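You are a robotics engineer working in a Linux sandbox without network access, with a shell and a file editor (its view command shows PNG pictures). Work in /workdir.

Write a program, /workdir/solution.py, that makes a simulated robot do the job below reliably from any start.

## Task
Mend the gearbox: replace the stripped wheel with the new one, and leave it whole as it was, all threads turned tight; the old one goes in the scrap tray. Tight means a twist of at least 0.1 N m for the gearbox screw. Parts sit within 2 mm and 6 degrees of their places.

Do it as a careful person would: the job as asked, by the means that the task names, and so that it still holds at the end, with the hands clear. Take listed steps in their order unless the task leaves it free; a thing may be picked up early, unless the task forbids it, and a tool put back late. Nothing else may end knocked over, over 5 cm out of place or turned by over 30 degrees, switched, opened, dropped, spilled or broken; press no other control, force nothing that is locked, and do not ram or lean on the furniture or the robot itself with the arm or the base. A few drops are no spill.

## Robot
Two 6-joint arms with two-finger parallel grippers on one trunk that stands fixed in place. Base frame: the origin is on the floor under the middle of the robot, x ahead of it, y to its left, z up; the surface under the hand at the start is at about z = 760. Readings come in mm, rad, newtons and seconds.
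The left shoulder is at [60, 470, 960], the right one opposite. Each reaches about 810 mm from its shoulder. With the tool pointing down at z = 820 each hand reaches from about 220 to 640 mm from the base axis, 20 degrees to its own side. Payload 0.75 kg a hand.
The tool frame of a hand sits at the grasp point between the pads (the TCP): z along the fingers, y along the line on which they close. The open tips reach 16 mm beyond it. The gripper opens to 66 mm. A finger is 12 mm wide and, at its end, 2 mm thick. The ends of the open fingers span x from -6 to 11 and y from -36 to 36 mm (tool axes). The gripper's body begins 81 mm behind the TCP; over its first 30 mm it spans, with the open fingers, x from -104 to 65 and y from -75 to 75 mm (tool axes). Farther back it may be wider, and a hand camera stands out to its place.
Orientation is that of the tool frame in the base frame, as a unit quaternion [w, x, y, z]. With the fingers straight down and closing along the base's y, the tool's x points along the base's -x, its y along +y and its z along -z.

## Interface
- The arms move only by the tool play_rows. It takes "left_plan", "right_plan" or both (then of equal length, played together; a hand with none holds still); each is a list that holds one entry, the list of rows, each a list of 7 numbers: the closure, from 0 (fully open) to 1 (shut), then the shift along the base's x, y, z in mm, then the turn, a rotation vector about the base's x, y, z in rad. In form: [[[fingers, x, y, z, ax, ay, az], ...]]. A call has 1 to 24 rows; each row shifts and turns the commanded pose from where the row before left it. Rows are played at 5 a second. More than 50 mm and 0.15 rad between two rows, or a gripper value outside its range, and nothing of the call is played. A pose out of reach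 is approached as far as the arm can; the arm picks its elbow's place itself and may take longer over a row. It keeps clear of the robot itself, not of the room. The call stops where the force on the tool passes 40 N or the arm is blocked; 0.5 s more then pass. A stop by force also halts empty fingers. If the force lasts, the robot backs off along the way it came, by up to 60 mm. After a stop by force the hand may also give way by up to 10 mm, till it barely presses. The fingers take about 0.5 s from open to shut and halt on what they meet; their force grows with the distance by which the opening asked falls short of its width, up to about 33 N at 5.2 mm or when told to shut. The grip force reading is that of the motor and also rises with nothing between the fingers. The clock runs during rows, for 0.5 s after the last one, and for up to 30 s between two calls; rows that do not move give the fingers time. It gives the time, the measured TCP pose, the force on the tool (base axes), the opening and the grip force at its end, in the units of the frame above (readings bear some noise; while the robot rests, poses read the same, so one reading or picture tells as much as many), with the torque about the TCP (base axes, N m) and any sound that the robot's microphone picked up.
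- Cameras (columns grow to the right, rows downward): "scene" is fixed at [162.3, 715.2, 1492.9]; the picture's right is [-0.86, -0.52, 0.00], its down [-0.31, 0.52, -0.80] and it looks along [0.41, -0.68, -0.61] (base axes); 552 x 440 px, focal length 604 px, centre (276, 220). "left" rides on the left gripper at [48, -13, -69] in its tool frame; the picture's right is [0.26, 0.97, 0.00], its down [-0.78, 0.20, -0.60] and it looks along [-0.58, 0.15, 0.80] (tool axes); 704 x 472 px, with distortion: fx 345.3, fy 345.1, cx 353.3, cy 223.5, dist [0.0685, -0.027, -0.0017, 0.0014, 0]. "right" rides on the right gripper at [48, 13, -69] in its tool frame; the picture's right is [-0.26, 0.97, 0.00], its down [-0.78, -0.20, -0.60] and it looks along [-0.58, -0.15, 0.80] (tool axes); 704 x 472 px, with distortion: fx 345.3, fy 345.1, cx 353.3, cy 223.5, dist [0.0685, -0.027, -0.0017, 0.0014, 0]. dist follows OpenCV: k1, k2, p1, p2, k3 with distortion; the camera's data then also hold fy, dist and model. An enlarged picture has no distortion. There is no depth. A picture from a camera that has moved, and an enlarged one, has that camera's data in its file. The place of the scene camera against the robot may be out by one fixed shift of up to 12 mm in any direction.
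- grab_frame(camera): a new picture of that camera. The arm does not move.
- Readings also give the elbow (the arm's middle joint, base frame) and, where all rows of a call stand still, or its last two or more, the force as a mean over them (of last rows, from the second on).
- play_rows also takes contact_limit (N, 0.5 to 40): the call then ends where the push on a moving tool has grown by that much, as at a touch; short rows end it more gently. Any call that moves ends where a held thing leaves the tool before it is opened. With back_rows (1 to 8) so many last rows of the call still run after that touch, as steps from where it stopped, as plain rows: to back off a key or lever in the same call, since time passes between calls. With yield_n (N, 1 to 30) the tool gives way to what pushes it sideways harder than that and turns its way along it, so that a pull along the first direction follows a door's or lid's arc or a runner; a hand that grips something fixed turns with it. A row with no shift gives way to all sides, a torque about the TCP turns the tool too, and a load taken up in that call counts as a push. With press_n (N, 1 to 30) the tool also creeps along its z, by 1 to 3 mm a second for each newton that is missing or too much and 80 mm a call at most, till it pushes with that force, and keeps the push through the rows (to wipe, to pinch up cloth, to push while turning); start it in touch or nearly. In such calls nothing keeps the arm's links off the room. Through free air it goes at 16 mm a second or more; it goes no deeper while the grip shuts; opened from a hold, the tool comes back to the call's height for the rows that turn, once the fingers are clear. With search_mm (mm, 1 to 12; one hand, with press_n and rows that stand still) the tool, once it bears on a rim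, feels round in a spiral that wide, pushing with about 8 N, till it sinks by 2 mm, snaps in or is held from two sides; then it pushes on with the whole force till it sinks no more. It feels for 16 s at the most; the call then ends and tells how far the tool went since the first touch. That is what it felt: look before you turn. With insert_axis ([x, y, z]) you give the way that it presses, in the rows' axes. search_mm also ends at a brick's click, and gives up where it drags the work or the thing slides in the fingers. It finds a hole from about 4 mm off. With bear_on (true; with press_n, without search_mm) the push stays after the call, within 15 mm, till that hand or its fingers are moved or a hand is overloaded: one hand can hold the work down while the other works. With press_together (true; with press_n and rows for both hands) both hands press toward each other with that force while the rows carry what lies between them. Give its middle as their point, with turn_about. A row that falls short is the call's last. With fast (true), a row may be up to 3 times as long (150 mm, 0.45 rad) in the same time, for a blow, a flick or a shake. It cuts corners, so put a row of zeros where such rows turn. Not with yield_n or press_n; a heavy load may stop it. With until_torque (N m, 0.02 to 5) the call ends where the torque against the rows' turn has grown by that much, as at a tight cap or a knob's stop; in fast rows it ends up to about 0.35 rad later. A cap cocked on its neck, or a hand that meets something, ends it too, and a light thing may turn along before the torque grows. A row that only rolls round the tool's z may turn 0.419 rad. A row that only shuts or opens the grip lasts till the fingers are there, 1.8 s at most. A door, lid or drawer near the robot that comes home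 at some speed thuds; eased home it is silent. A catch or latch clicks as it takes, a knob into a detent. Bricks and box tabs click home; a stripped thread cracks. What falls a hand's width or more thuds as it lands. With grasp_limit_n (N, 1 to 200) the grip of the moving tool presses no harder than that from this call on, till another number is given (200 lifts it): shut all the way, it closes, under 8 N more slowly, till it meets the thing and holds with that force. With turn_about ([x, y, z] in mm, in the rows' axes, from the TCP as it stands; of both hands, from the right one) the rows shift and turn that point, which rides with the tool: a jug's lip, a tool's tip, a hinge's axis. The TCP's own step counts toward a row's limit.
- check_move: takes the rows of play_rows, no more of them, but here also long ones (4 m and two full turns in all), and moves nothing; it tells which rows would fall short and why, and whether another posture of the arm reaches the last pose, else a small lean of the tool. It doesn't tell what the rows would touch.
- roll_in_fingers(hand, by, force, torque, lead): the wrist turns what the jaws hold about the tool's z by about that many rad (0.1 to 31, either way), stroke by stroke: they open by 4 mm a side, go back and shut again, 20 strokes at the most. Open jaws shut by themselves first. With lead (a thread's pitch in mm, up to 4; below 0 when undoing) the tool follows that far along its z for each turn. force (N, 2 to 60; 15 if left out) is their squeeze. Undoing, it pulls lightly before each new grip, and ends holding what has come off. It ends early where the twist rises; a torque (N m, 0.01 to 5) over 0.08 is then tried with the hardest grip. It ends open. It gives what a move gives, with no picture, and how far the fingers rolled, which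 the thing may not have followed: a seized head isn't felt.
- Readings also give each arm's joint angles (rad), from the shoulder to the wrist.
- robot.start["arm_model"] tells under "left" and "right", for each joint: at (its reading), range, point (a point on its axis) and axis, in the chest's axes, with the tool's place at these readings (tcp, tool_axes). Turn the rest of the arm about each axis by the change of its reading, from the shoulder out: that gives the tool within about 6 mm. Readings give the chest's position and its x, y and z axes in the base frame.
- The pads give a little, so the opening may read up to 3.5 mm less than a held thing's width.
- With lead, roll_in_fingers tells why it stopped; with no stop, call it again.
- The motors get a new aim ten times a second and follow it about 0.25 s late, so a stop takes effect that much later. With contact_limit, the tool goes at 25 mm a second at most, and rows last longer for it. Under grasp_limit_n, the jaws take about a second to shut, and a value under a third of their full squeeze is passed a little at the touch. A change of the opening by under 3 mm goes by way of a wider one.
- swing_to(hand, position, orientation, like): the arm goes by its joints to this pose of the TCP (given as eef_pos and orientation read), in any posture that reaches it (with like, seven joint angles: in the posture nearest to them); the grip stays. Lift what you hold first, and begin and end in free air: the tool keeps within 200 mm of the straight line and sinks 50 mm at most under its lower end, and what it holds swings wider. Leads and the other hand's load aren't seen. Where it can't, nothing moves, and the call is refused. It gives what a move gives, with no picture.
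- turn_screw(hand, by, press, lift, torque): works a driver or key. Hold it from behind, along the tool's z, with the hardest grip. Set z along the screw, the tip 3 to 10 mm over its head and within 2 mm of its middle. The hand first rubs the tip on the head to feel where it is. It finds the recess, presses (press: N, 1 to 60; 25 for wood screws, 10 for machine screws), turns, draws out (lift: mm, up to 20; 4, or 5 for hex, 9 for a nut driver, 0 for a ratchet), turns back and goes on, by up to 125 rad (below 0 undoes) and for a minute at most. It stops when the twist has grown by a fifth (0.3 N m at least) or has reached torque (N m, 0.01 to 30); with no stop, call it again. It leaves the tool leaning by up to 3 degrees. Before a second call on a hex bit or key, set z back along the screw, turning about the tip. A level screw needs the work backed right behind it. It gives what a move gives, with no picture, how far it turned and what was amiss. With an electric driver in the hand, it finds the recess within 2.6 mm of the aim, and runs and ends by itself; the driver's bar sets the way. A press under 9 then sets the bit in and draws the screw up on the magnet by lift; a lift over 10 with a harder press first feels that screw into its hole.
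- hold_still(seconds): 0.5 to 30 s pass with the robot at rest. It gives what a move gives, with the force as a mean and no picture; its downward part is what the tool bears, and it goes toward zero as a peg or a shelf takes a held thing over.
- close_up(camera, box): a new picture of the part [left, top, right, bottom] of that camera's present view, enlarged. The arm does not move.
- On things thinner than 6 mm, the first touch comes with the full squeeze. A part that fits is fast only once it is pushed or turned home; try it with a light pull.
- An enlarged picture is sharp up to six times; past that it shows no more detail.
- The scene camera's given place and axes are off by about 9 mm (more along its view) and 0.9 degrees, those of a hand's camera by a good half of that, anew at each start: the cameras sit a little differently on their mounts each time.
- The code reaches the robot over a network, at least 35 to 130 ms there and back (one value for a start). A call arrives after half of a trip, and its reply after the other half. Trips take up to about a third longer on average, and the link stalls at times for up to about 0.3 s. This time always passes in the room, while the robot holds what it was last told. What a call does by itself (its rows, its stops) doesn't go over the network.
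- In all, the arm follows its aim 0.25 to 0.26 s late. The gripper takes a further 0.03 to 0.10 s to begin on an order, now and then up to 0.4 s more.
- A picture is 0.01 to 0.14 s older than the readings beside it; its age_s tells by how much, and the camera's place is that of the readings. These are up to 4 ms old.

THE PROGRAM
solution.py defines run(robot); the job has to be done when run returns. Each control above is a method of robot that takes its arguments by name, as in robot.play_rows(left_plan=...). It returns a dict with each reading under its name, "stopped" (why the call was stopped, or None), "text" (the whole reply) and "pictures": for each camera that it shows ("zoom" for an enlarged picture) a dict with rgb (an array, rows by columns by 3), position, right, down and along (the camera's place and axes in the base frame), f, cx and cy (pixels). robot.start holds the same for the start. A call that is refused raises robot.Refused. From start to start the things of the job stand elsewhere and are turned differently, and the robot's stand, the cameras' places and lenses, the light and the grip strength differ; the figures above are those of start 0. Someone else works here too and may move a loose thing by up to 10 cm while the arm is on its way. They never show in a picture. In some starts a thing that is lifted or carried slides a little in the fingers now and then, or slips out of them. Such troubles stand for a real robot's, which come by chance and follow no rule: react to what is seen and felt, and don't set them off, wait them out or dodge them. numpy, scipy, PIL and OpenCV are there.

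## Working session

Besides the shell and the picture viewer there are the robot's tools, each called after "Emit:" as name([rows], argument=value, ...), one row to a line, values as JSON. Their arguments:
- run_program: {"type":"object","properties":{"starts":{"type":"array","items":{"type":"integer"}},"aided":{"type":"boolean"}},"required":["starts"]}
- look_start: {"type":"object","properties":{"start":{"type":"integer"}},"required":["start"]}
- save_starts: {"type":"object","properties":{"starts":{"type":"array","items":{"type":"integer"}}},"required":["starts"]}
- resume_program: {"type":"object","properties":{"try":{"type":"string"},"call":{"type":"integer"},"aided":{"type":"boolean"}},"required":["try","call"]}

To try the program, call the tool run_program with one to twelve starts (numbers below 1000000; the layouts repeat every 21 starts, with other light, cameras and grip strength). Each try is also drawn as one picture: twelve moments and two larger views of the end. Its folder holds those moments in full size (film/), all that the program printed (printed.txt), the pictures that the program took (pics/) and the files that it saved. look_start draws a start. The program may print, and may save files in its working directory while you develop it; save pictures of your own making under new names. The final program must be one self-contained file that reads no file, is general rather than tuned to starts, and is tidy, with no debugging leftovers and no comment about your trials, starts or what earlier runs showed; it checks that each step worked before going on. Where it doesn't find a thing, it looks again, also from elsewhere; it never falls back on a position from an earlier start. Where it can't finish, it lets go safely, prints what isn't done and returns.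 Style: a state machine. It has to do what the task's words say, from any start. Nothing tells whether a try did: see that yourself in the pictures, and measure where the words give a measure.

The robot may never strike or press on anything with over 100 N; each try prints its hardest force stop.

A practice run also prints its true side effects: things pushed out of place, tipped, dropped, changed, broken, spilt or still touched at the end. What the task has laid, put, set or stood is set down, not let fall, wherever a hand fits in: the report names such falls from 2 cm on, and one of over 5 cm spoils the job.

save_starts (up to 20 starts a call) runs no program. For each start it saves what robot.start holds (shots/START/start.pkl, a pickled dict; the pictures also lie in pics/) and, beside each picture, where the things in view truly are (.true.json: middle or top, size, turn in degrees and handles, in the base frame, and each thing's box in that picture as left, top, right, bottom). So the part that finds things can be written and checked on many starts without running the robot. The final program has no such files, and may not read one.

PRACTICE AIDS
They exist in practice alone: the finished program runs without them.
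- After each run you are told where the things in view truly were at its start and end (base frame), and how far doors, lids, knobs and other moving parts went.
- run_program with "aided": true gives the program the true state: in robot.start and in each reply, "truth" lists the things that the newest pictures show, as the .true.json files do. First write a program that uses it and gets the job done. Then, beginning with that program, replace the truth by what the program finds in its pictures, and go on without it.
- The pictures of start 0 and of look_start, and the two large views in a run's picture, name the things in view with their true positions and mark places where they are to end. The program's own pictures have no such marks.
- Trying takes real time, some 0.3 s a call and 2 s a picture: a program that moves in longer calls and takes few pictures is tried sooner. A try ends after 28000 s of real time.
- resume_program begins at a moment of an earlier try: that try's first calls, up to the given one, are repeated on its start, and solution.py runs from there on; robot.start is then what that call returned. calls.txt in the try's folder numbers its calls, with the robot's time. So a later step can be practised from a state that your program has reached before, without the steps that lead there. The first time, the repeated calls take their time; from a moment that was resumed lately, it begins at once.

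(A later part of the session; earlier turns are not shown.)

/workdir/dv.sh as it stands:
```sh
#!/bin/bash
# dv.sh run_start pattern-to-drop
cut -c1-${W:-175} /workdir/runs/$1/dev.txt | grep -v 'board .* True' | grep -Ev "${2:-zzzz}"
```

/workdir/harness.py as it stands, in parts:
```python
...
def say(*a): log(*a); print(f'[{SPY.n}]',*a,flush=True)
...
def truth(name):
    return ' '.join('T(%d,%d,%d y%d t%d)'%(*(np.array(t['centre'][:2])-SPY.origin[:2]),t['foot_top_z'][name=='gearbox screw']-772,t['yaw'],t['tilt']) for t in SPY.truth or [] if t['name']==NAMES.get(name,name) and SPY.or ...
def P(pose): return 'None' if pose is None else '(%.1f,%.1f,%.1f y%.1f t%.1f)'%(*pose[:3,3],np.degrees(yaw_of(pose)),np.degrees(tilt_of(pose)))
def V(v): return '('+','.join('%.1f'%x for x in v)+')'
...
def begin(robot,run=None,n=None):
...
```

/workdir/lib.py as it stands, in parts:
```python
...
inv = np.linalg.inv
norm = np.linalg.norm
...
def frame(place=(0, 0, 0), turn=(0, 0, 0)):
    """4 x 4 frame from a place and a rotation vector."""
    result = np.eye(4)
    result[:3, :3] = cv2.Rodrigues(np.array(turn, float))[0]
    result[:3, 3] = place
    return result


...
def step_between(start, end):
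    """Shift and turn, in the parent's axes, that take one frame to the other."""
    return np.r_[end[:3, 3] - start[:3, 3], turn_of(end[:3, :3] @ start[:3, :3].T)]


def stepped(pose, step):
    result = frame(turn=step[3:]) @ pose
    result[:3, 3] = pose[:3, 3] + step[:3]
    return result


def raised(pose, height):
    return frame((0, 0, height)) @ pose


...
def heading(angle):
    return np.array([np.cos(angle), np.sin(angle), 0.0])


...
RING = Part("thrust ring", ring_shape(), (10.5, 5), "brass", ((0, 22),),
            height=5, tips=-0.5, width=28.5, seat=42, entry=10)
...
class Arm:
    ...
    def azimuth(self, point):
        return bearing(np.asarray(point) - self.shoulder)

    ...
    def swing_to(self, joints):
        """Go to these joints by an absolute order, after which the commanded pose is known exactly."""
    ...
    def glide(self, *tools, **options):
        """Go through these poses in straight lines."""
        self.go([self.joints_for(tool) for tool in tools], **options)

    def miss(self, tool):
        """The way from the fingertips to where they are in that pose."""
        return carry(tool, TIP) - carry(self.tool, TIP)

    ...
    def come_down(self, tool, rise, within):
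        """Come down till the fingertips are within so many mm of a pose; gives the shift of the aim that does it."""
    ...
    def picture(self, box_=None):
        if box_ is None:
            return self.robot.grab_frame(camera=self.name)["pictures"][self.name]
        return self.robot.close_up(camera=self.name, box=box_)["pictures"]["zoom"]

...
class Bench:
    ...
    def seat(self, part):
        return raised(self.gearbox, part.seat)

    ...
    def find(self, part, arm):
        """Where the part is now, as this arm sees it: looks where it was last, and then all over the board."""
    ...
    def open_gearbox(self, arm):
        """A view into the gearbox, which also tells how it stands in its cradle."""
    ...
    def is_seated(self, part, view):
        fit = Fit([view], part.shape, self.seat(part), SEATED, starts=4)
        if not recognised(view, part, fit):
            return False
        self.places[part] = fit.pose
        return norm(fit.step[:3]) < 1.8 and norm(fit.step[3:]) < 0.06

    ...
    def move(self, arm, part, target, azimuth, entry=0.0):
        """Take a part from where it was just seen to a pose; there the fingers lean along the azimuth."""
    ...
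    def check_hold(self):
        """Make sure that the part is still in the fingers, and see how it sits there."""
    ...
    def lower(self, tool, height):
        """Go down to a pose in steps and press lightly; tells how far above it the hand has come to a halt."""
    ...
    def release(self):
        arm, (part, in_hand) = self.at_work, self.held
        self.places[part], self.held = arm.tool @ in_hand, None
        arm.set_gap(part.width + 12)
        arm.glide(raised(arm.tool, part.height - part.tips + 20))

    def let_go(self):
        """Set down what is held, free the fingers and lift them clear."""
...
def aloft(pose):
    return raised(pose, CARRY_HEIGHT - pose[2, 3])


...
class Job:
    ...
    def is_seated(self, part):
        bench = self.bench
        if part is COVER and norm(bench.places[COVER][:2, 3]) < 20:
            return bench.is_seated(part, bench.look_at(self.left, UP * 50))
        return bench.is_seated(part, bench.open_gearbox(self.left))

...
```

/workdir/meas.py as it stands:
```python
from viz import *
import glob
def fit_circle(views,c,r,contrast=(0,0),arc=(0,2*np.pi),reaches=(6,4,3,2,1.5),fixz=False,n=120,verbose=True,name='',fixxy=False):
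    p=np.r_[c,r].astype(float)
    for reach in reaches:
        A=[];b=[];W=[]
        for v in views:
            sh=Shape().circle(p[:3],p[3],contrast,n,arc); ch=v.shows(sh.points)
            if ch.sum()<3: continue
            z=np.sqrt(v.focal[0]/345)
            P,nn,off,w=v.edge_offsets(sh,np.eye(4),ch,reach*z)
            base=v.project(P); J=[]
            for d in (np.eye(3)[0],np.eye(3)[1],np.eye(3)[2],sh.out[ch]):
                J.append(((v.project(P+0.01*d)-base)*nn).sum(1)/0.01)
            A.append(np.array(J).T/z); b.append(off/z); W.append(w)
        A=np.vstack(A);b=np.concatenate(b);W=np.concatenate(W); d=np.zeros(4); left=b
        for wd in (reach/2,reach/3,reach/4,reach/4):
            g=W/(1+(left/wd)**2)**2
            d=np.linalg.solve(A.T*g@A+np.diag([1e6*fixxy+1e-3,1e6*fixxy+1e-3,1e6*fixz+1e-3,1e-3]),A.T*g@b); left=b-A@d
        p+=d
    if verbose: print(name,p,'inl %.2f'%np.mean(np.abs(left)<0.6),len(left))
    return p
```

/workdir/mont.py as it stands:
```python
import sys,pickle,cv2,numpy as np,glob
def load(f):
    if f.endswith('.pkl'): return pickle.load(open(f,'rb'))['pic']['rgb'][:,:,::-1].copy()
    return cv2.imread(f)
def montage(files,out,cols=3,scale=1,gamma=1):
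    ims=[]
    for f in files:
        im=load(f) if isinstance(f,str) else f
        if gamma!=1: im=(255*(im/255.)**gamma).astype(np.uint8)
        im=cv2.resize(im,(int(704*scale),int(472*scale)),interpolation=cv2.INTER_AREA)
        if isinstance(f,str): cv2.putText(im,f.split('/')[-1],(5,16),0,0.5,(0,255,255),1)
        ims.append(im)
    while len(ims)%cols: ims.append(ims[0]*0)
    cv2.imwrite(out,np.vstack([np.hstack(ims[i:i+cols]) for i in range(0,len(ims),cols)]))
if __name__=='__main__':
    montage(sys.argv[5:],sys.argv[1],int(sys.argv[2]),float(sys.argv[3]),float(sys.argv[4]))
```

View /workdir/v/m.png

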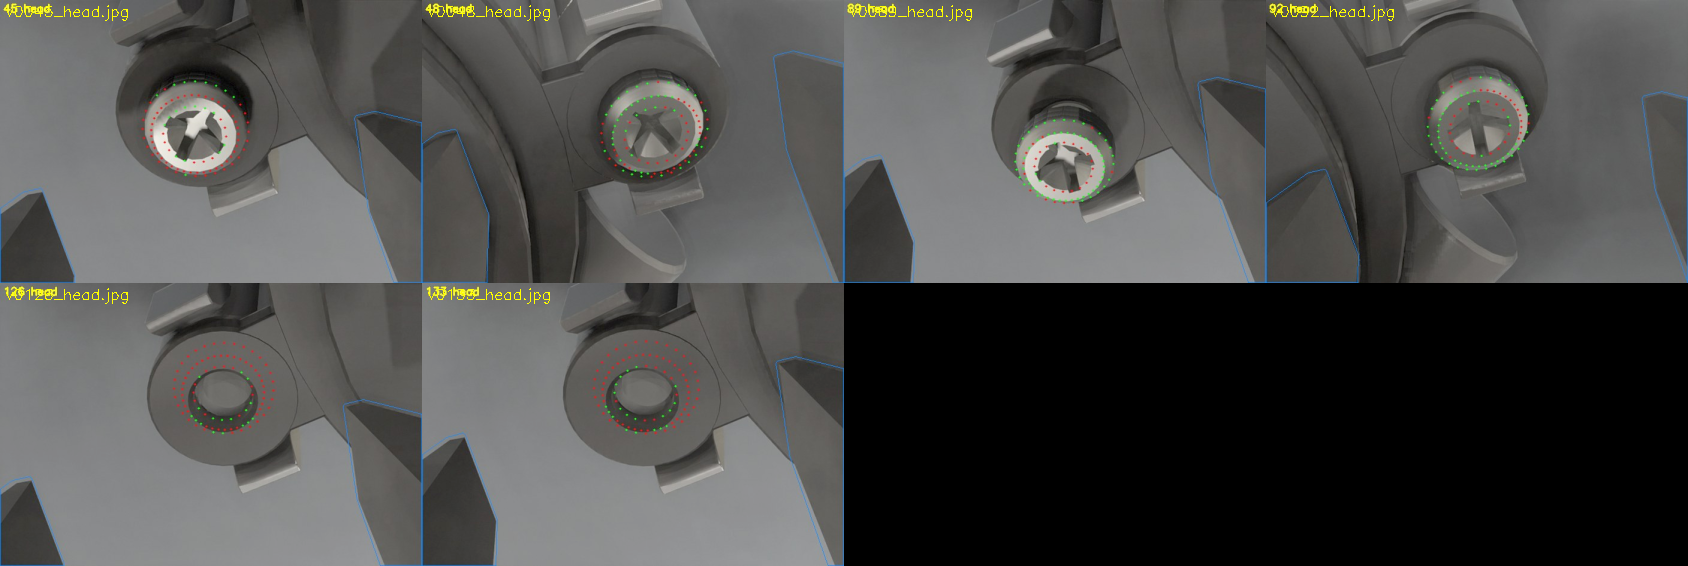

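```bash
cd /workdir; ./dv.sh 036_start0 'land x1|head' | awk '/RING_ON/{p=1} p' | cut -c1-150; ./dv.sh 036_start39 'land x1|head' | awk '/DO_UP/{p=1} p' | cut -c1-150
```

```text
[283 526] ===== RING_ON
[286 529]   housing (0.6,-0.2,0.0 y55.1 t0.0) n118 s0.72 dev0.6
[286 529]   seated thrust ring False (0.6,-0.2,43.6 y55.1 t0.3) n30 s0.35 dev0.6 grey T(55,99,0 y-92 t0)
[290 533]   spot thrust ring 25 (55.1,98.9,0.7 y54.6 t0.1) n77 s0.91 dev0.6 brass T(55,99,0 y-92 t0) 0.1s
[290 533]   pick thrust ring (55.1,98.9,0.7 y64.6 t0.1) lean 9.9
[293 539]    down x1 miss (1.2,0.6,-0.1) shift (0.0,0.0,0.0) F [2.7, -1.5, 3.3] bend 1.26
[295 542]   picked gap 29.1 F [0.1, 0.0, -5.6]
[298 544]   hold thrust ring gap 29.1 (-3.7,-1.8,72.9 y54.9 t0.8) n57 s0.83 dev0.6 step (-0.1,-0.1,-0.1,0.7,-0.5,-0.3) T(-3,-2,72 y-102 t1)
[300 549]    down x2 miss (0.5,0.5,0.0) shift (0.5,0.4,0.2) F [2.2, -1.9, 3.1] bend 0.90
[303 552]   lowered 0.5 (0.4,-0.1,42.7 y55.1 t0.1) F [5.1, -6.4, 11.2] gap 29.1
[309 558]   housing (0.4,-0.0,0.0 y55.1 t0.0) n119 s0.72 dev0.5
[309 558]   seated thrust ring True (0.3,0.1,42.9 y55.1 t0.4) n60 s0.70 dev0.5 brass T(1,0,42 y-102 t0)
[309 558] ===== COVER_ON
[312 561]   housing (0.5,0.1,0.0 y55.1 t0.0) n122 s0.74 dev0.3
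[312 561]   seated cover False (0.2,0.3,32.4 y54.7 t0.6) n70 s0.54 dev1.0 grey T(-35,130,0 y-125 t0)
[316 566]   spot cover 25 (-35.7,130.5,0.1 y54.8 t1.0) n105 s0.83 dev0.2 grey T(-35,130,0 y-125 t0) 1.4s
[316 566]   pick cover (-35.7,130.5,0.1 y54.8 t1.0) lean 10.9
[319 573]    down x1 miss (-0.7,-0.3,-1.3) shift (0.0,0.0,0.0) F [2.4, -1.5, 2.8] bend 1.74
[321 576]   picked gap 26.5 F [0.2, 1.3, -5.2]
[324 578]   hold cover gap 26.5 (-1.3,1.9,71.2 y54.2 t1.3) n66 s0.72 dev0.4 step (-0.4,-0.1,0.4,-0.1,0.8,0.5) T(0,1,69 y-126 t2)
[326 582]    down x2 miss (-0.4,-0.1,1.2) shift (1.0,0.1,1.8) F [1.6, -1.6, 3.0] bend 0.92
[329 585]   lowered -1.6 (0.3,-0.2,34.2 y55.0 t0.2) F [0.4, -2.0, 6.7] gap 26.5
[335 591]   seated cover True (0.7,0.1,34.0 y54.7 t0.5) n96 s0.73 dev0.5 grey T(1,0,34 y-125 t0)
[335 591] ===== DO_UP_SCREWS
[341 599]   rise 6.33 top 52.77 (32.5,44.2,0.0) T(32,45,53 y42 t0) T(-31,-45,53 y18 t0)
[347 610]   stroke 2.25..-2.90 True gap 9.6 9.6 grip 33.0 end (-1.0,0.6,-0.9) F [6.2, -6.9, 4.4] M 0.17
[352 624]   stroke 2.25..-2.90 True gap 9.6 9.6 grip 33.0 end (-1.1,0.6,-0.9) F [10.2, -11.9, 5.4] M 0.14
[357 638]   stroke 2.25..-2.90 True gap 9.8 9.7 grip 32.4 end (0.6,-0.7,-0.9) F [4.5, -4.2, -0.8] M 0.1
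[362 651]   stroke 2.25..-2.90 True gap 9.4 9.4 grip 33.2 end (0.1,-0.4,-0.9) F [12.1, -13.2, 2.3] M 0.12
[367 665]   stroke 2.25..-2.90 True gap 9.6 9.6 grip 33.3 end (-0.6,-0.2,-0.8) F [11.6, -15.2, 1.6] M 0.14
[372 678]   stroke 2.25..-2.90 True gap 9.4 9.3 grip 32.9 end (-1.2,0.4,-1.0) F [11.2, -12.9, 4.8] M 0.14
[377 690]   stroke 1.55..-1.50 True gap 9.4 9.3 grip 32.9 end (-1.7,-1.1,-0.9) F [11.9, -13.4, 5.2] M 0.08
[385 699]   rise 1.00 top 47.44 (32.7,44.3,0.0) T(33,45,48 y-90 t0) T(-31,-45,53 y18 t0)
[391 708]   stroke 1.30..-1.25 True gap 9.5 9.5 grip 33.0 end (0.2,0.2,-0.8) F [8.1, -10.3, 5.2] M 0.15
[399 718]   rise 0.47 top 46.91 (32.9,44.4,0.0) T(33,45,47 y126 t0) T(-31,-44,53 y17 t0)
[406 727]   stroke 1.30..0.35 True gap 9.5 9.5 grip 33.5 end (0.0,-0.2,-1.3) F [-3.8, 3.3, -1.4] M 0.08
[409 731]   ncc 0.21 T(33,45,47 y72 t0) T(-31,-45,53 y18 t0)
[412 736]   stroke 1.30..0.35 True gap 9.6 9.2 grip 33.2 end (-0.1,0.2,-1.7) F [3.9, -6.2, 3.4] M 0.14
[415 740]   ncc 0.04 T(33,45,47 y31 t0) T(-31,-45,53 y17 t0)
[418 747]    land x3 miss (0.8,-0.3,-1.1) shift (-0.4,0.8,-3.5) F [-0.3, 0.6, 3.9] gap 14.4 bend 0.75
[420 750]   stroke 1.30..0.35 True gap 9.3 9.2 grip 33.0 end (2.8,-1.4,-2.1) F [-8.3, 7.7, -1.1] M 0.16
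[423 754]   ncc 0.85 T(33,45,47 y23 t0) T(-31,-44,53 y17 t0)
[426 759]   stroke 1.30..0.35 True gap 9.7 9.7 grip 33.2 end (0.2,0.0,-1.4) F [-6.9, 7.4, 2.0] M 0.14
[429 762]   ncc 0.40 T(33,45,47 y20 t0) T(-31,-45,53 y17 t0)
[432 768]   stroke 1.30..0.35 True gap 9.2 9.3 grip 33.0 end (2.1,-1.0,-1.9) F [-10.0, 9.6, -0.2] M 0.19
[435 772]   ncc 0.11 T(33,45,47 y18 t0) T(-31,-44,53 y17 t0)
[438 777]   stroke 1.30..0.35 True gap 9.5 9.2 grip 33.1 end (0.4,-0.4,-1.9) F [-9.5, 9.3, -3.5] M 0.18
[441 781]   ncc 0.90 T(33,45,47 y14 t0) T(-31,-44,53 y17 t0)
[444 786]   stroke 1.30..0.35 True gap 9.7 9.0 grip 32.8 end (0.9,-0.5,-1.8) F [1.0, -2.7, 1.8] M 0.26
[447 790]   ncc 0.98 T(33,45,47 y14 t0) T(-31,-44,53 y17 t0)
[450 795]   stroke 1.30..0.35 True gap 9.8 9.5 grip 33.3 end (0.4,-0.4,-1.7) F [-2.9, 3.0, 0.9] M 0.2
[453 798]   ncc 0.97 T(33,45,47 y12 t0) T(-31,-44,53 y17 t0)
[459 805]   rise 0.02 top 46.46 (33.1,44.7,0.0) T(33,45,47 y12 t0) T(-31,-44,53 y17 t0)
[468 821]   rise 6.02 top 52.60 (-31.1,-44.1,0.0) T(33,45,47 y12 t0) T(-31,-44,53 y17 t0)
[474 835]   stroke 2.90..-2.90 True gap 9.3 9.3 grip 32.7 end (0.5,1.1,-0.8) F [4.9, 3.4, 6.8] M 0.22
[479 849]   stroke 2.90..-2.90 True gap 9.5 9.5 grip 33.1 end (0.1,-0.4,-0.7) F [-1.0, -1.7, 4.4] M 0.24
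[484 863]   stroke 2.90..-2.90 True gap 9.5 9.6 grip 33.0 end (-0.3,-0.4,-0.8) F [3.2, 4.5, 7.2] M 0.12
[489 878]   stroke 2.90..-2.90 True gap 9.6 9.7 grip 33.4 end (-0.2,-0.2,-0.7) F [3.6, 3.3, 6.3] M 0.23
[494 892]   stroke 2.90..-2.90 True gap 9.6 9.5 grip 32.8 end (-0.4,-0.4,-0.6) F [3.6, 3.9, 6.2] M 0.17
[499 906]   stroke 2.70..-2.25 True gap 9.7 9.7 grip 33.5 end (-0.5,-0.4,-0.9) F [2.4, 2.9, 5.2] M 0.11
[507 917]   rise 0.73 top 47.31 (-31.0,-44.1,0.0) T(33,45,47 y13 t0) T(-31,-44,48 y-105 t0)
[514 927]   stroke 0.50..-0.45 True gap 9.5 9.5 grip 32.9 end (-0.1,0.2,-0.8) F [-2.6, -3.1, 0.0] M 0.12
[517 931]   ncc 0.12 T(33,45,47 y13 t0) T(-31,-44,48 y-159 t0)
[520 936]   stroke 0.50..-0.45 True gap 9.5 9.5 grip 32.9 end (-0.4,-0.0,-0.7) F [7.6, 8.3, 5.1] M 0.19
[523 940]   ncc -0.06 T(33,45,47 y13 t0) T(-31,-44,47 y145 t0)
[526 946]   stroke 0.50..-0.45 True gap 9.5 9.4 grip 33.0 end (-0.8,-0.6,-0.9) F [-2.7, -4.3, 0.1] M 0.06
[529 949]   ncc 0.49 T(33,45,47 y13 t0) T(-31,-44,47 y92 t0)
[532 955]   stroke 0.50..-0.45 True gap 10.0 10.0 grip 33.4 end (0.0,-0.1,-0.8) F [-4.5, -5.3, -0.4] M 0.06
[535 959]   ncc -0.09 T(33,45,47 y13 t0) T(-31,-44,47 y38 t0)
[538 964]   stroke 0.50..-0.45 True gap 9.6 9.3 grip 33.0 end (-0.7,-0.3,-1.1) F [-4.8, -6.5, -2.5] M 0.12
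[541 968]   ncc 0.07 T(33,45,47 y13 t0) T(-31,-44,47 y4 t0)
[544 973]   stroke 0.50..-0.45 True gap 9.6 9.7 grip 32.7 end (-0.7,-0.6,-0.8) F [-1.1, -1.7, 0.3] M 0.16
[547 977]   ncc 0.54 T(33,45,47 y13 t0) T(-31,-44,47 y-14 t0)
[550 983]   stroke 0.50..-0.45 True gap 9.7 9.8 grip 32.9 end (-1.0,-0.9,-0.9) F [3.7, 5.2, 2.6] M 0.2
[553 986]   ncc 0.99 T(33,45,47 y13 t0) T(-31,-44,47 y-14 t0)
[556 992]   stroke 0.50..-0.45 True gap 9.2 9.5 grip 32.6 end (0.1,-0.3,-0.6) F [-3.2, -3.5, -0.4] M 0.18
[559 996]   ncc 0.98 T(33,45,47 y13 t0) T(-31,-44,47 y-14 t0)
[562 1001]   stroke 0.50..-0.45 True gap 9.7 9.5 grip 32.8 end (-0.8,-0.3,-0.7) F [-3.2, -4.1, -0.4] M 0.15
[565 1005]   ncc 0.99 T(33,45,47 y13 t0) T(-31,-44,47 y-14 t0)
[571 1012]   rise 0.16 top 46.73 (-30.9,-44.0,0.0) T(33,45,47 y13 t0) T(-31,-44,47 y-14 t0)
[571 1012] ===== CLEAR
[574 1018] The gearbox is mended.
[574 1018] END t 1018 cpu 69
[361 640] ===== DO_UP_SCREWS
[367 649]   rise 5.40 top 52.37 (32.6,43.8,0.0) T(33,44,53 y-3 t0) T(-31,-46,53 y52 t0)
[373 660]   stroke 2.20..-2.90 True gap 9.8 9.7 grip 28.9 end (0.5,-0.3,-0.5) F [5.4, -5.2, 4.7] M 0.15
[378 674]   stroke 2.20..-2.90 True gap 9.7 9.7 grip 29.3 end (-0.2,0.2,-0.4) F [2.9, -2.5, 4.0] M 0.14
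[383 688]   stroke 2.20..-2.90 True gap 9.8 9.7 grip 28.6 end (0.3,-0.1,-0.7) F [6.5, -5.3, 4.8] M 0.2
[388 703]   stroke 2.20..-2.90 True gap 9.4 9.4 grip 29.2 end (-0.3,0.1,-0.4) F [5.7, -4.9, 4.0] M 0.23
[393 717]   stroke 2.20..-2.90 True gap 9.6 9.6 grip 28.7 end (-0.2,0.1,-0.4) F [2.8, -3.4, 4.8] M 0.14
[398 731]   stroke 2.20..-2.45 True gap 9.8 9.8 grip 29.2 end (1.5,-0.0,-0.5) F [2.6, -1.1, 5.7] M 0.22
[406 741]   rise 0.50 top 47.47 (32.4,44.0,0.0) T(32,44,48 y85 t0) T(-32,-45,53 y52 t0)
[413 751]   stroke 1.25..0.30 True gap 9.7 9.7 grip 28.6 end (0.4,-0.0,-0.7) F [-7.2, 5.8, -1.5] M 0.19
[416 754]   ncc -0.00 T(32,44,48 y31 t0) T(-31,-46,53 y52 t0)
[419 760]   stroke 1.25..0.30 True gap 9.9 9.9 grip 28.9 end (0.3,-0.5,-0.7) F [-5.4, 5.3, -1.9] M 0.16
[422 764]   ncc 0.00 T(32,45,48 y-22 t0) T(-32,-45,53 y52 t0)
[425 770]   stroke 1.25..0.30 True gap 9.7 9.6 grip 29.0 end (-0.2,-0.0,-0.9) F [-6.9, 6.5, -1.9] M 0.17
[428 774]   ncc 0.00 T(32,44,48 y-75 t0) T(-31,-45,53 y52 t0)
[431 780]   stroke 1.25..0.30 True gap 9.5 9.5 grip 28.8 end (-0.3,-0.1,-0.7) F [-3.7, 2.4, 0.2] M 0.09
[434 784]   ncc -0.13 T(32,44,48 y-129 t0) T(-31,-45,53 y52 t0)
[437 790]   stroke 1.25..0.30 True gap 9.5 9.5 grip 28.6 end (0.5,-0.4,-0.7) F [-7.6, 6.7, -2.0] M 0.12
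[440 794]   ncc 0.16 T(32,45,48 y176 t0) T(-31,-45,53 y52 t0)
[443 800]   stroke 1.25..0.30 True gap 9.7 9.7 grip 29.3 end (-0.2,-0.1,-0.6) F [-7.6, 6.3, -1.8] M 0.16
[446 803]   ncc 0.27 T(32,45,48 y122 t0) T(-32,-45,53 y52 t0)
[449 809]   stroke 1.25..0.30 True gap 9.8 9.8 grip 29.0 end (0.6,-0.5,-0.6) F [-9.0, 7.6, -1.2] M 0.16
[452 813]   ncc -0.11 T(32,45,47 y69 t0) T(-32,-45,53 y52 t0)
[455 819]   stroke 1.25..0.30 True gap 10.1 10.1 grip 29.5 end (-0.0,-0.3,-0.8) F [-7.3, 5.7, -1.1] M 0.12
[458 822]   ncc -0.09 T(32,44,47 y15 t0) T(-32,-45,53 y52 t0)
[461 828]   stroke 1.25..0.30 True gap 9.9 10.0 grip 28.9 end (1.1,-0.6,-1.0) F [-7.5, 6.2, -0.6] M 0.23
[464 832]   ncc 0.12 T(32,45,47 y-18 t0) T(-32,-45,53 y52 t0)
[467 838]   stroke 1.25..0.30 True gap 9.7 9.7 grip 28.6 end (0.1,-0.4,-1.3) F [-7.0, 6.7, 0.1] M 0.17
[470 842]   ncc 0.49 T(32,45,47 y-21 t0) T(-31,-45,53 y52 t0)
[473 848]   stroke 1.25..0.30 True gap 9.8 9.7 grip 28.5 end (0.7,-0.9,-1.8) F [-7.3, 6.9, -0.3] M 0.24
[476 852]   ncc 0.99 T(32,45,47 y-21 t0) T(-31,-45,53 y52 t0)
[479 857]   stroke 1.25..0.30 True gap 9.6 9.6 grip 28.6 end (0.1,-0.5,-1.6) F [-8.9, 6.5, -0.7] M 0.24
[482 861]   ncc 0.99 T(32,45,47 y-21 t0) T(-31,-45,53 y52 t0)
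[485 867]   stroke 1.25..0.30 True gap 9.7 9.6 grip 29.1 end (0.4,-0.6,-1.3) F [-7.2, 7.1, 0.0] M 0.21
[488 871]   ncc 0.92 T(32,45,47 y-24 t0) T(-31,-45,53 y52 t0)
[494 878]   rise -0.29 top 46.68 (32.3,44.4,0.0) T(32,45,47 y-24 t0) T(-31,-45,53 y52 t0)
[501 886]   rise 5.99 top 52.45 (-31.4,-45.2,0.0) T(32,45,47 y-24 t0) T(-31,-45,53 y52 t0)
[507 898]   stroke 2.40..-2.90 True gap 9.6 9.6 grip 28.8 end (0.3,-0.5,-0.6) F [5.7, -7.0, 2.1] M 0.18
[512 912]   stroke 2.40..-2.90 True gap 9.8 9.7 grip 29.1 end (0.3,-0.5,-0.6) F [2.5, -5.0, 1.6] M 0.14
[517 926]   stroke 2.40..-2.90 True gap 9.7 9.7 grip 28.6 end (-0.8,0.4,-0.5) F [4.8, -7.9, 4.0] M 0.14
[522 940]   stroke 2.40..-2.90 True gap 9.6 9.6 grip 28.8 end (-0.4,-0.0,-0.6) F [6.4, -8.7, 0.1] M 0.16
[527 955]   stroke 2.40..-2.90 True gap 9.5 9.5 grip 29.3 end (-0.4,-0.3,-0.4) F [3.0, -4.7, 4.3] M 0.12
[532 969]   stroke 2.40..-2.90 True gap 9.6 9.5 grip 28.8 end (0.1,-0.5,-0.5) F [4.7, -9.2, 1.2] M 0.15
[537 980]   stroke 1.45..-0.60 True gap 9.7 9.7 grip 29.4 end (-0.1,-0.5,-0.9) F [-7.2, 8.1, -1.2] M 0.18
[545 990]   rise 0.93 top 47.40 (-30.9,-44.7,0.0) T(32,45,47 y-24 t0) T(-31,-44,48 y-73 t0)
[552 1000]   stroke 1.45..0.50 True gap 9.7 9.7 grip 29.2 end (-0.2,0.1,-0.8) F [-4.8, 7.1, -1.2] M 0.17
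[555 1004]   ncc 0.01 T(32,45,47 y-24 t0) T(-31,-44,48 y-127 t0)
[558 1009]   stroke 1.45..0.50 True gap 9.6 9.6 grip 29.6 end (0.5,-0.5,-0.8) F [-7.0, 7.1, -2.0] M 0.14
[561 1013]   ncc 0.22 T(33,45,47 y-24 t0) T(-31,-44,47 y179 t0)
[564 1018]   stroke 1.45..0.50 True gap 9.8 9.8 grip 29.1 end (0.5,-0.8,-1.0) F [-7.1, 8.3, -2.0] M 0.19
[567 1022]   ncc -0.10 T(33,46,47 y-24 t0) T(-31,-44,47 y125 t0)
[570 1028]   stroke 1.45..0.50 True gap 9.6 9.6 grip 28.7 end (-0.2,-0.2,-0.9) F [-7.2, 9.4, -1.0] M 0.15
[573 1032]   ncc 0.16 T(32,46,47 y-24 t0) T(-31,-44,47 y72 t0)
[576 1037]   stroke 1.45..0.50 True gap 9.9 9.0 grip 28.5 end (0.0,-0.5,-1.4) F [-7.8, 10.1, -0.5] M 0.21
[579 1041]   ncc 0.24 T(32,46,47 y-23 t0) T(-31,-44,47 y41 t0)
[582 1047]   stroke 1.45..0.50 True gap 9.6 9.1 grip 28.9 end (-0.0,-0.5,-1.5) F [-7.0, 7.8, -0.5] M 0.17
[585 1051]   ncc 0.96 T(32,46,47 y-23 t0) T(-31,-44,47 y39 t0)
[588 1057]   stroke 1.45..0.50 True gap 9.7 9.0 grip 29.2 end (1.2,-1.2,-1.8) F [-6.4, 7.9, -0.7] M 0.22
[591 1061]   ncc 0.96 T(32,46,47 y-23 t0) T(-31,-44,47 y37 t0)
[594 1067]   stroke 1.45..0.50 True gap 9.8 9.3 grip 28.7 end (-0.3,-0.2,-1.5) F [-5.8, 5.6, 0.6] M 0.17
[597 1070]   ncc 0.99 T(32,46,47 y-23 t0) T(-31,-44,47 y36 t0)
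[603 1077]   rise -0.21 top 46.26 (-31.0,-44.1,0.0) T(32,46,47 y-23 t0) T(-31,-44,47 y36 t0)
[603 1077] ===== CLEAR
[606 1084] The gearbox is mended.
[606 1084] END t 1084 cpu 73
```

```bash
cd /workdir; cat > solution.py <<'E'
import sys; sys.path.insert(0,'/workdir')
import harness, os
from harness import *
@harness.guarded
def run(robot):
    s=os.path.basename(os.getcwd()).split('start')[1]
    job=harness.begin(robot,'036_start'+s,{'26':285,'35':288}[s]); b=job.bench; arm=job.left; part=RING
    b.open_gearbox(arm)
    cases=[(m,d,a) for d in (1.2,2.0) for a in (0,np.pi/2,np.pi) for m in ('press','drop')]
    for mode,d,a in cases:
        def put(target,entry):
            part,in_hand=b.held
            start=aloft(arm.tool@in_hand); way=step_between(start,aloft(target)); count=int(norm(way[:3])/45)+1
            arm.swing_to(arm.joints)
            arm.glide(*[stepped(start,way*k/count)@inv(in_hand) for k in range(1,count+1)])
            tool=frame(d*heading(arm.azimuth(np.zeros(3))+a))@target@inv(b.check_hold())
            shift=arm.come_down(raised(tool,16),16,within=0.9)
            if mode=='press': h=b.lower(frame(shift)@tool,16)
            else: arm.glide(raised(frame(shift)@tool,8.5)); h=-arm.miss(tool)[2]
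            at=P(arm.tool@b.held[1]); arm.picture(); t0=truth('thrust ring')
            b.release()
            ok=b.is_seated(part,b.open_gearbox(arm))
            say(mode,d,'%.1f'%a,'h %.1f'%h,at,t0,'->',ok,truth('thrust ring'),V(b.gearbox[:2,3]))
            b.places[part]=b.seat(part)
        b.put=put
        try:
            b.find(part,arm); b.move(arm,part,b.seat(part),arm.azimuth(np.zeros(3)),10)
        except Trouble as e: say('trouble',e); del b.put; b.let_go()
E
```

```text
(no output)
```

Emit:
resume_program(try="036_start26", call=285, aided=true)

```text
start 26: the program crashed; ended at 562 s after 4 calls; force stops 0; side effects: none; picture: runs/037_start26/film.png
truly, at the start (base frame, mm): wheel middle [568.0, 354.0, 783.0], turned -16.0 degrees; gearbox cover middle [455.0, 40.0, 824.0], turned -125.0 degrees; gearbox screw middle [487.0, 85.0, 812.0], turned -90.0 degrees; gearbox screw middle [424.0, -5.0, 812.0], turned -90.0 degrees; scrap top [550.0, -230.0, 776.0], turned -90.0 degrees; yellow stubby screwdriver middle [425.0, -211.0, 820.0], turned 96.0 degrees; spare wiper motor middle [473.0, -19.0, 802.0], turned -90.0 degrees; gearbox kit board middle [495.0, 20.0, 784.0], turned -90.0 degrees; scrap tray middle [550.0, -230.0, 785.0], turned -90.0 degrees; red motor switch middle [688.0, -211.0, 878.0], turned to 12.0 degrees (shut -12.0, open 12.0); black switch box middle [688.0, -210.0, 865.0], turned -90.0 degrees
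truly, at the end (base frame, mm): wheel middle [456.0, 40.0, 800.0], turned -50.0 degrees; brass thrust ring middle [510.0, 139.0, 774.0], turned -91.0 degrees; gearbox cover middle [421.0, 167.0, 789.0], turned -126.0 degrees; gearbox screw middle [453.0, 211.0, 780.0], turned 29.0 degrees; gearbox screw middle [390.0, 122.0, 780.0], turned 48.0 degrees; stripped wheel middle [554.0, -232.0, 790.0], turned -55.0 degrees; scrap top [550.0, -230.0, 776.0], turned -90.0 degrees; spare wiper motor middle [473.0, -19.0, 802.0], turned -90.0 degrees; gearbox kit board middle [495.0, 20.0, 784.0], turned -90.0 degrees; yellow stubby screwdriver middle [425.0, -211.0, 820.0], turned 96.0 degrees; red battery lead middle [743.0, -50.0, 880.0]; scrap tray middle [550.0, -230.0, 785.0], turned -90.0 degrees; red motor switch middle [688.0, -211.0, 878.0], turned to 12.0 degrees (shut -12.0, open 12.0); black switch box middle [688.0, -210.0, 865.0], turned -90.0 degrees; red crocodile clip middle [809.0, -78.0, 963.0], turned -85.0 degrees; gearbox leaflet middle [754.0, 316.0, 893.0], turned -93.0 degrees
truly, parts that move: red motor switch turns from -12 (shut) to 12 (open) degrees: 12 at the start, 12 to 12 on the way, 12 at the end; yellow pointer turns from 0 (shut) to 140 (open) degrees: 97 at the start, 97 to 97 on the way, 97 at the end
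Traceback (most recent call last):
  File "/workdir/harness.py", line 150, in run
    try: f(robot)
         ~^^^^^^^
  File "solution.py", line 27, in run
    b.find(part,arm); b.move(arm,part,b.seat(part),arm.azimuth(np.zeros(3)),10)
    ~~~~~~^^^^^^^^^^
  File "/workdir/lib.py", line 1057, in find
    pose = None if last is None else self.look_for(arm, part, last)
                                     ~~~~~~~~~~~~~^^^^^^^^^^^^^^^^^
  File "/workdir/lib.py", line 1036, in look_for
    view = self.look_at(arm, guess[:3, 3] + UP * part.height / 2)
  File "/workdir/lib.py", line 1032, in look_at
    self.use(arm).travel(*outlook(arm.least_lean(outlook)), gap=FULL_GAP)
    ~~~~~~~~~~~~~~~~~~~~^^^^^^^^^^^^^^^^^^^^^^^^^^^^^^^^^^^^^^^^^^^^^^^^^
  File "/workdir/lib.py", line 637, in travel
    self.swing_to(self.joints)
    ~~~~~~~~~~~~~^^^^^^^^^^^^^
  File "/workdir/harness.py", line 45, in <lambda>
    setattr(owner,name,lambda *a,**k:g(f,*a,**k))
                                     ~^^^^^^^^^^
  File "/workdir/harness.py", line 131, in _
    def _(f,s,*a,**k): _state(); return f(s,*a,**k)
                       ~~~~~~^^
  File "/workdir/harness.py", line 125, in _state
    try: SPY.states[SPY.n]=pickle.dumps(job)
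                           ~~~~~~~~~~~~^^^^^
AttributeError: Can't get local object 'run.<locals>.put'
Traceback (most recent call last):
  File "/workdir/harness.py", line 153, in run
    finally: end()
             ~~~^^
  File "/workdir/harness.py", line 147, in end
    _state(); pickle.dump(SPY.states,open('states.pkl','wb')); pickle.dump(SPY.log,open('log.pkl','wb')); say('END t %.0f cpu %.0f'%(SPY.t,time.process_time()))
    ~~~~~~^^
  File "/workdir/harness.py", line 125, in _state
    try: SPY.states[SPY.n]=pickle.dumps(job)
                           ~~~~~~~~~~~~^^^^^
AttributeError: Can't get local object 'run.<locals>.put'
```

```bash
cd /workdir; sed -i 's/        b.put=put/        Bench.put=staticmethod(put)/; s/del b.put; //' solution.py; sed -i 's/^    for mode,d,a in cases:/    PUT=Bench.put\n    for mode,d,a in cases:/; s/say(.trouble.,e); /say("trouble",e); Bench.put=PUT; /' solution.py
```

```text
(no output)
```

Emit:
resume_program(try="036_start26", call=285, aided=true)

```text
start 26: the program ran to its end; ended at 1584 s after 579 calls; force stops 0; side effects: none; picture: runs/038_start26/film.png
truly, at the start (base frame, mm): wheel middle [568.0, 354.0, 783.0], turned -16.0 degrees; gearbox cover middle [455.0, 40.0, 824.0], turned -125.0 degrees; gearbox screw middle [487.0, 85.0, 812.0], turned -90.0 degrees; gearbox screw middle [424.0, -5.0, 812.0], turned -90.0 degrees; scrap top [550.0, -230.0, 776.0], turned -90.0 degrees; yellow stubby screwdriver middle [425.0, -211.0, 820.0], turned 96.0 degrees; spare wiper motor middle [473.0, -19.0, 802.0], turned -90.0 degrees; gearbox kit board middle [495.0, 20.0, 784.0], turned -90.0 degrees; scrap tray middle [550.0, -230.0, 785.0], turned -90.0 degrees; red motor switch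 middle [688.0, -211.0, 878.0], turned to 12.0 degrees (shut -12.0, open 12.0); black switch box middle [688.0, -210.0, 865.0], turned -90.0 degrees
truly, at the end (base frame, mm): wheel middle [456.0, 40.0, 800.0], turned -51.0 degrees; brass thrust ring middle [469.0, 36.0, 814.0], turned -106.0 degrees; gearbox cover middle [421.0, 167.0, 789.0], turned -126.0 degrees; gearbox screw middle [454.0, 211.0, 779.0], turned 29.0 degrees; gearbox screw middle [390.0, 122.0, 780.0], turned 48.0 degrees; stripped wheel middle [554.0, -232.0, 790.0], turned -55.0 degrees; scrap top [550.0, -230.0, 776.0], turned -90.0 degrees; gearbox leaflet middle [754.0, 316.0, 893.0], turned -93.0 degrees; yellow stubby screwdriver middle [425.0, -212.0, 820.0], turned 96.0 degrees; scrap tray middle [550.0, -230.0, 785.0], turned -90.0 degrees; gearbox kit board middle [495.0, 20.0, 784.0], turned -90.0 degrees; red supply lead middle [700.0, -350.0, 861.0]; red motor switch middle [688.0, -211.0, 878.0], turned to 12.0 degrees (shut -12.0, open 12.0); spare wiper motor middle [473.0, -19.0, 802.0], turned -91.0 degrees; black switch box middle [688.0, -210.0, 865.0], turned -90.0 degrees
truly, parts that move: red motor switch turns from -12 (shut) to 12 (open) degrees: 12 at the start, 12 to 12 on the way, 12 at the end; yellow pointer turns from 0 (shut) to 140 (open) degrees: 97 at the start, 97 to 97 on the way, 97 at the end
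[310] press 1.2 0.0 h 8.4 (1.8,-1.3,50.4 y54.7 t0.1) T(2,-2,46 y-105 t12) -> False T(1,-1,39 y-108 t25) (0.7,0.5)
[332] drop 1.2 0.0 h 9.2 (2.2,-0.4,51.2 y54.8 t0.2) T(-1,3,52 y-107 t14) -> False T(-8,11,24 y-117 t55) (0.9,0.1)
[355] press 1.2 1.6 h -0.4 (1.5,-1.0,42.1 y54.4 t0.3) T(1,0,41 y-96 t7) -> True T(1,0,42 y-96 t0) (0.3,0.3)
[379] drop 1.2 1.6 h 9.9 (1.6,1.9,51.9 y54.6 t0.5) T(2,1,51 y-94 t0) -> True T(1,0,42 y-90 t0) (1.0,0.3)
[404] press 1.2 3.1 h 2.2 (0.7,0.4,42.5 y54.7 t0.6) T(1,0,42 y-90 t0) -> True T(1,0,42 y-90 t0) (0.8,0.6)
[423] trouble the left hand does not get down to its place
[458] press 2.0 0.0 h 5.3 (1.6,-1.2,48.3 y54.3 t0.2) T(2,-1,40 y-109 t25) -> False T(1,-1,40 y-109 t25) (0.9,0.4)
[483] drop 2.0 0.0 h 10.1 (1.7,-0.9,52.1 y54.5 t0.1) T(2,-2,51 y-107 t1) -> True T(1,0,42 y-109 t0) (0.7,0.4)
[507] press 2.0 1.6 h 9.8 (4.7,-0.6,52.7 y54.6 t0.7) T(5,-1,52 y-109 t0) -> False T(14,-4,28 y-106 t58) (0.9,0.4)
[625] trouble the thrust ring is nowhere to be seen
[744] trouble the thrust ring is nowhere to be seen
[863] trouble the thrust ring is nowhere to be seen
[864] END t 1584 cpu 292
```

```bash
cd /workdir; cat m10.py | head -30; ls runs/038_start26/v*hold* | head; ls runs/*/k*hold.pkl | wc -l; python3 mont.py v/m.png 2 1.2 0.8 runs/036_start35/v0305_hold.jpg runs/036_start0/v0298_hold.jpg runs/036_start0/v0309_seated.jpg runs/038_start26/v0507_seated.jpg
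```

```text
from meas import *
L=lambda *p:[(f[5:],kload(f)) for q in p for f in sorted(glob.glob('runs/'+q))]
V=L('035_start2/k*head*','035_start16/k*head*')
models={'old':head_shape(),
 'b':head_shape().circle(-4.3*UP,5.5,(0,0),32),
 'c':Shape().circle(0*UP,4.5,(0,0),64).circle(-UP,5.5,(0,0),24).circle(-4.3*UP,5.5,(0,0),24).circle(0*UP,3.25,(0,0),24)}
ims=[]
for (n,a),(m,b) in zip(V[::2],V[1::2]):
    out=[]
    for name,sh in models.items():
        A=[];t=0;P=[];vs=[]
        for v in (a,b):
            s,p=v.likely_places(sh,frame(v.point),5,0.15,1)[0]; p=p[:3,3]; P.append(p); vs.append(s)
            r=p-v.pose[:3,3]; A.append(np.eye(3)-np.outer(r,r)/(r@r)); t=t+A[-1]@p
        top=np.linalg.solve(sum(A),t); out.append(f'{name} {top} v{min(vs):.2f} e{norm(A[0]@(top-P[0])):.2f}')
    sh=Shape().circle(0*UP,4.5,(0,0),64).circle(-UP,5.5,(0,0),48).circle(-4.3*UP,5.5,(0,0),48).solid(drum(0,0,-4.3,-1,5.2))
    f=Fit([a,b],sh,frame(top),[.5,.5,1,.03,.03,.01],reaches=(3,2),starts=4)
    print(n,*out,'fit',f.pose[:3,3],'%.2f'%f.share)
    for v in (a,b):
        u=v.project(top)[0].astype(int); im=draw(v,[(sh,f.pose)],mask=False); im=cv2.copyMakeBorder(im,150,150,150,150,0)[u[1]+30:u[1]+270,u[0]+30:u[0]+270]; ims.append(im)
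while len(ims)%6: ims.append(ims[0]*0)
cv2.imwrite('v/m.png',np.vstack([np.hstack(ims[i:i+6]) for i in range(0,len(ims),6)]))
# colours
def chroma(v,pts):
    l=np.log(v.rgb+5); c=np.dstack([l[...,0]-l[...,1],l[...,1]-l[...,2]]); x,y=v.project(pts[v.shows(pts)]).round().astype(int).T
    return np.median(c[y,x],axis=0)-np.median(c[::4,::4].reshape(-1,2),axis=0), np.median(v.gray[y,x])/np.median(v.gray)
for pat,pts in (('035_start16/k0251*',drum(-2.3,.7,47,47,10.5)),('035_start16/k0251*',drum(-2.3,.7,28,28,24)),('035_start16/k0294*',drum(14.7,-10.4,6,6,10.5)),('034_start0/k0195*',drum(-.4,-.3,47,47,10.5)),('034_start0/k0195*',drum(-.4,-.3,28,28,24)),('034_start0/k0207*',drum(-44,241,5,5,10.5)),('034_start0/k0214_old*',drum(-.4,-.3,28,28,21)),('034_start0/k0235*',drum(94,-271,18,18,21)),('034_start0/k0235*',drum(94,-271,12,12,47)),('034_start0/k0278*',drum(-.4,-.3,28,28,21)),('034_start0/k0239_e*',drum(-.4,-.3,14,14,8.5)),('034_start0/k0239_e*',drum(-.4,-.3,4,4,25)),('035_start16/k0038*',drum(46,285,14,14,21)),('035_start16/k0247*',drum(-33,130,18,18,27)),('035_start16/k0251*',drum(105,120,12,12,7))):
    n,v=L(pat)[0]; print(n,chroma(v,pts))
runs/038_start26/v0300_hold.jpg
runs/038_start26/v0321_hold.jpg
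runs/038_start26/v0343_hold.jpg
runs/038_start26/v0368_hold.jpg
runs/038_start26/v0390_hold.jpg
runs/038_start26/v0417_hold.jpg
runs/038_start26/v0427_hold.jpg
runs/038_start26/v0446_hold.jpg
runs/038_start26/v0471_hold.jpg
runs/038_start26/v0494_hold.jpg
52
```

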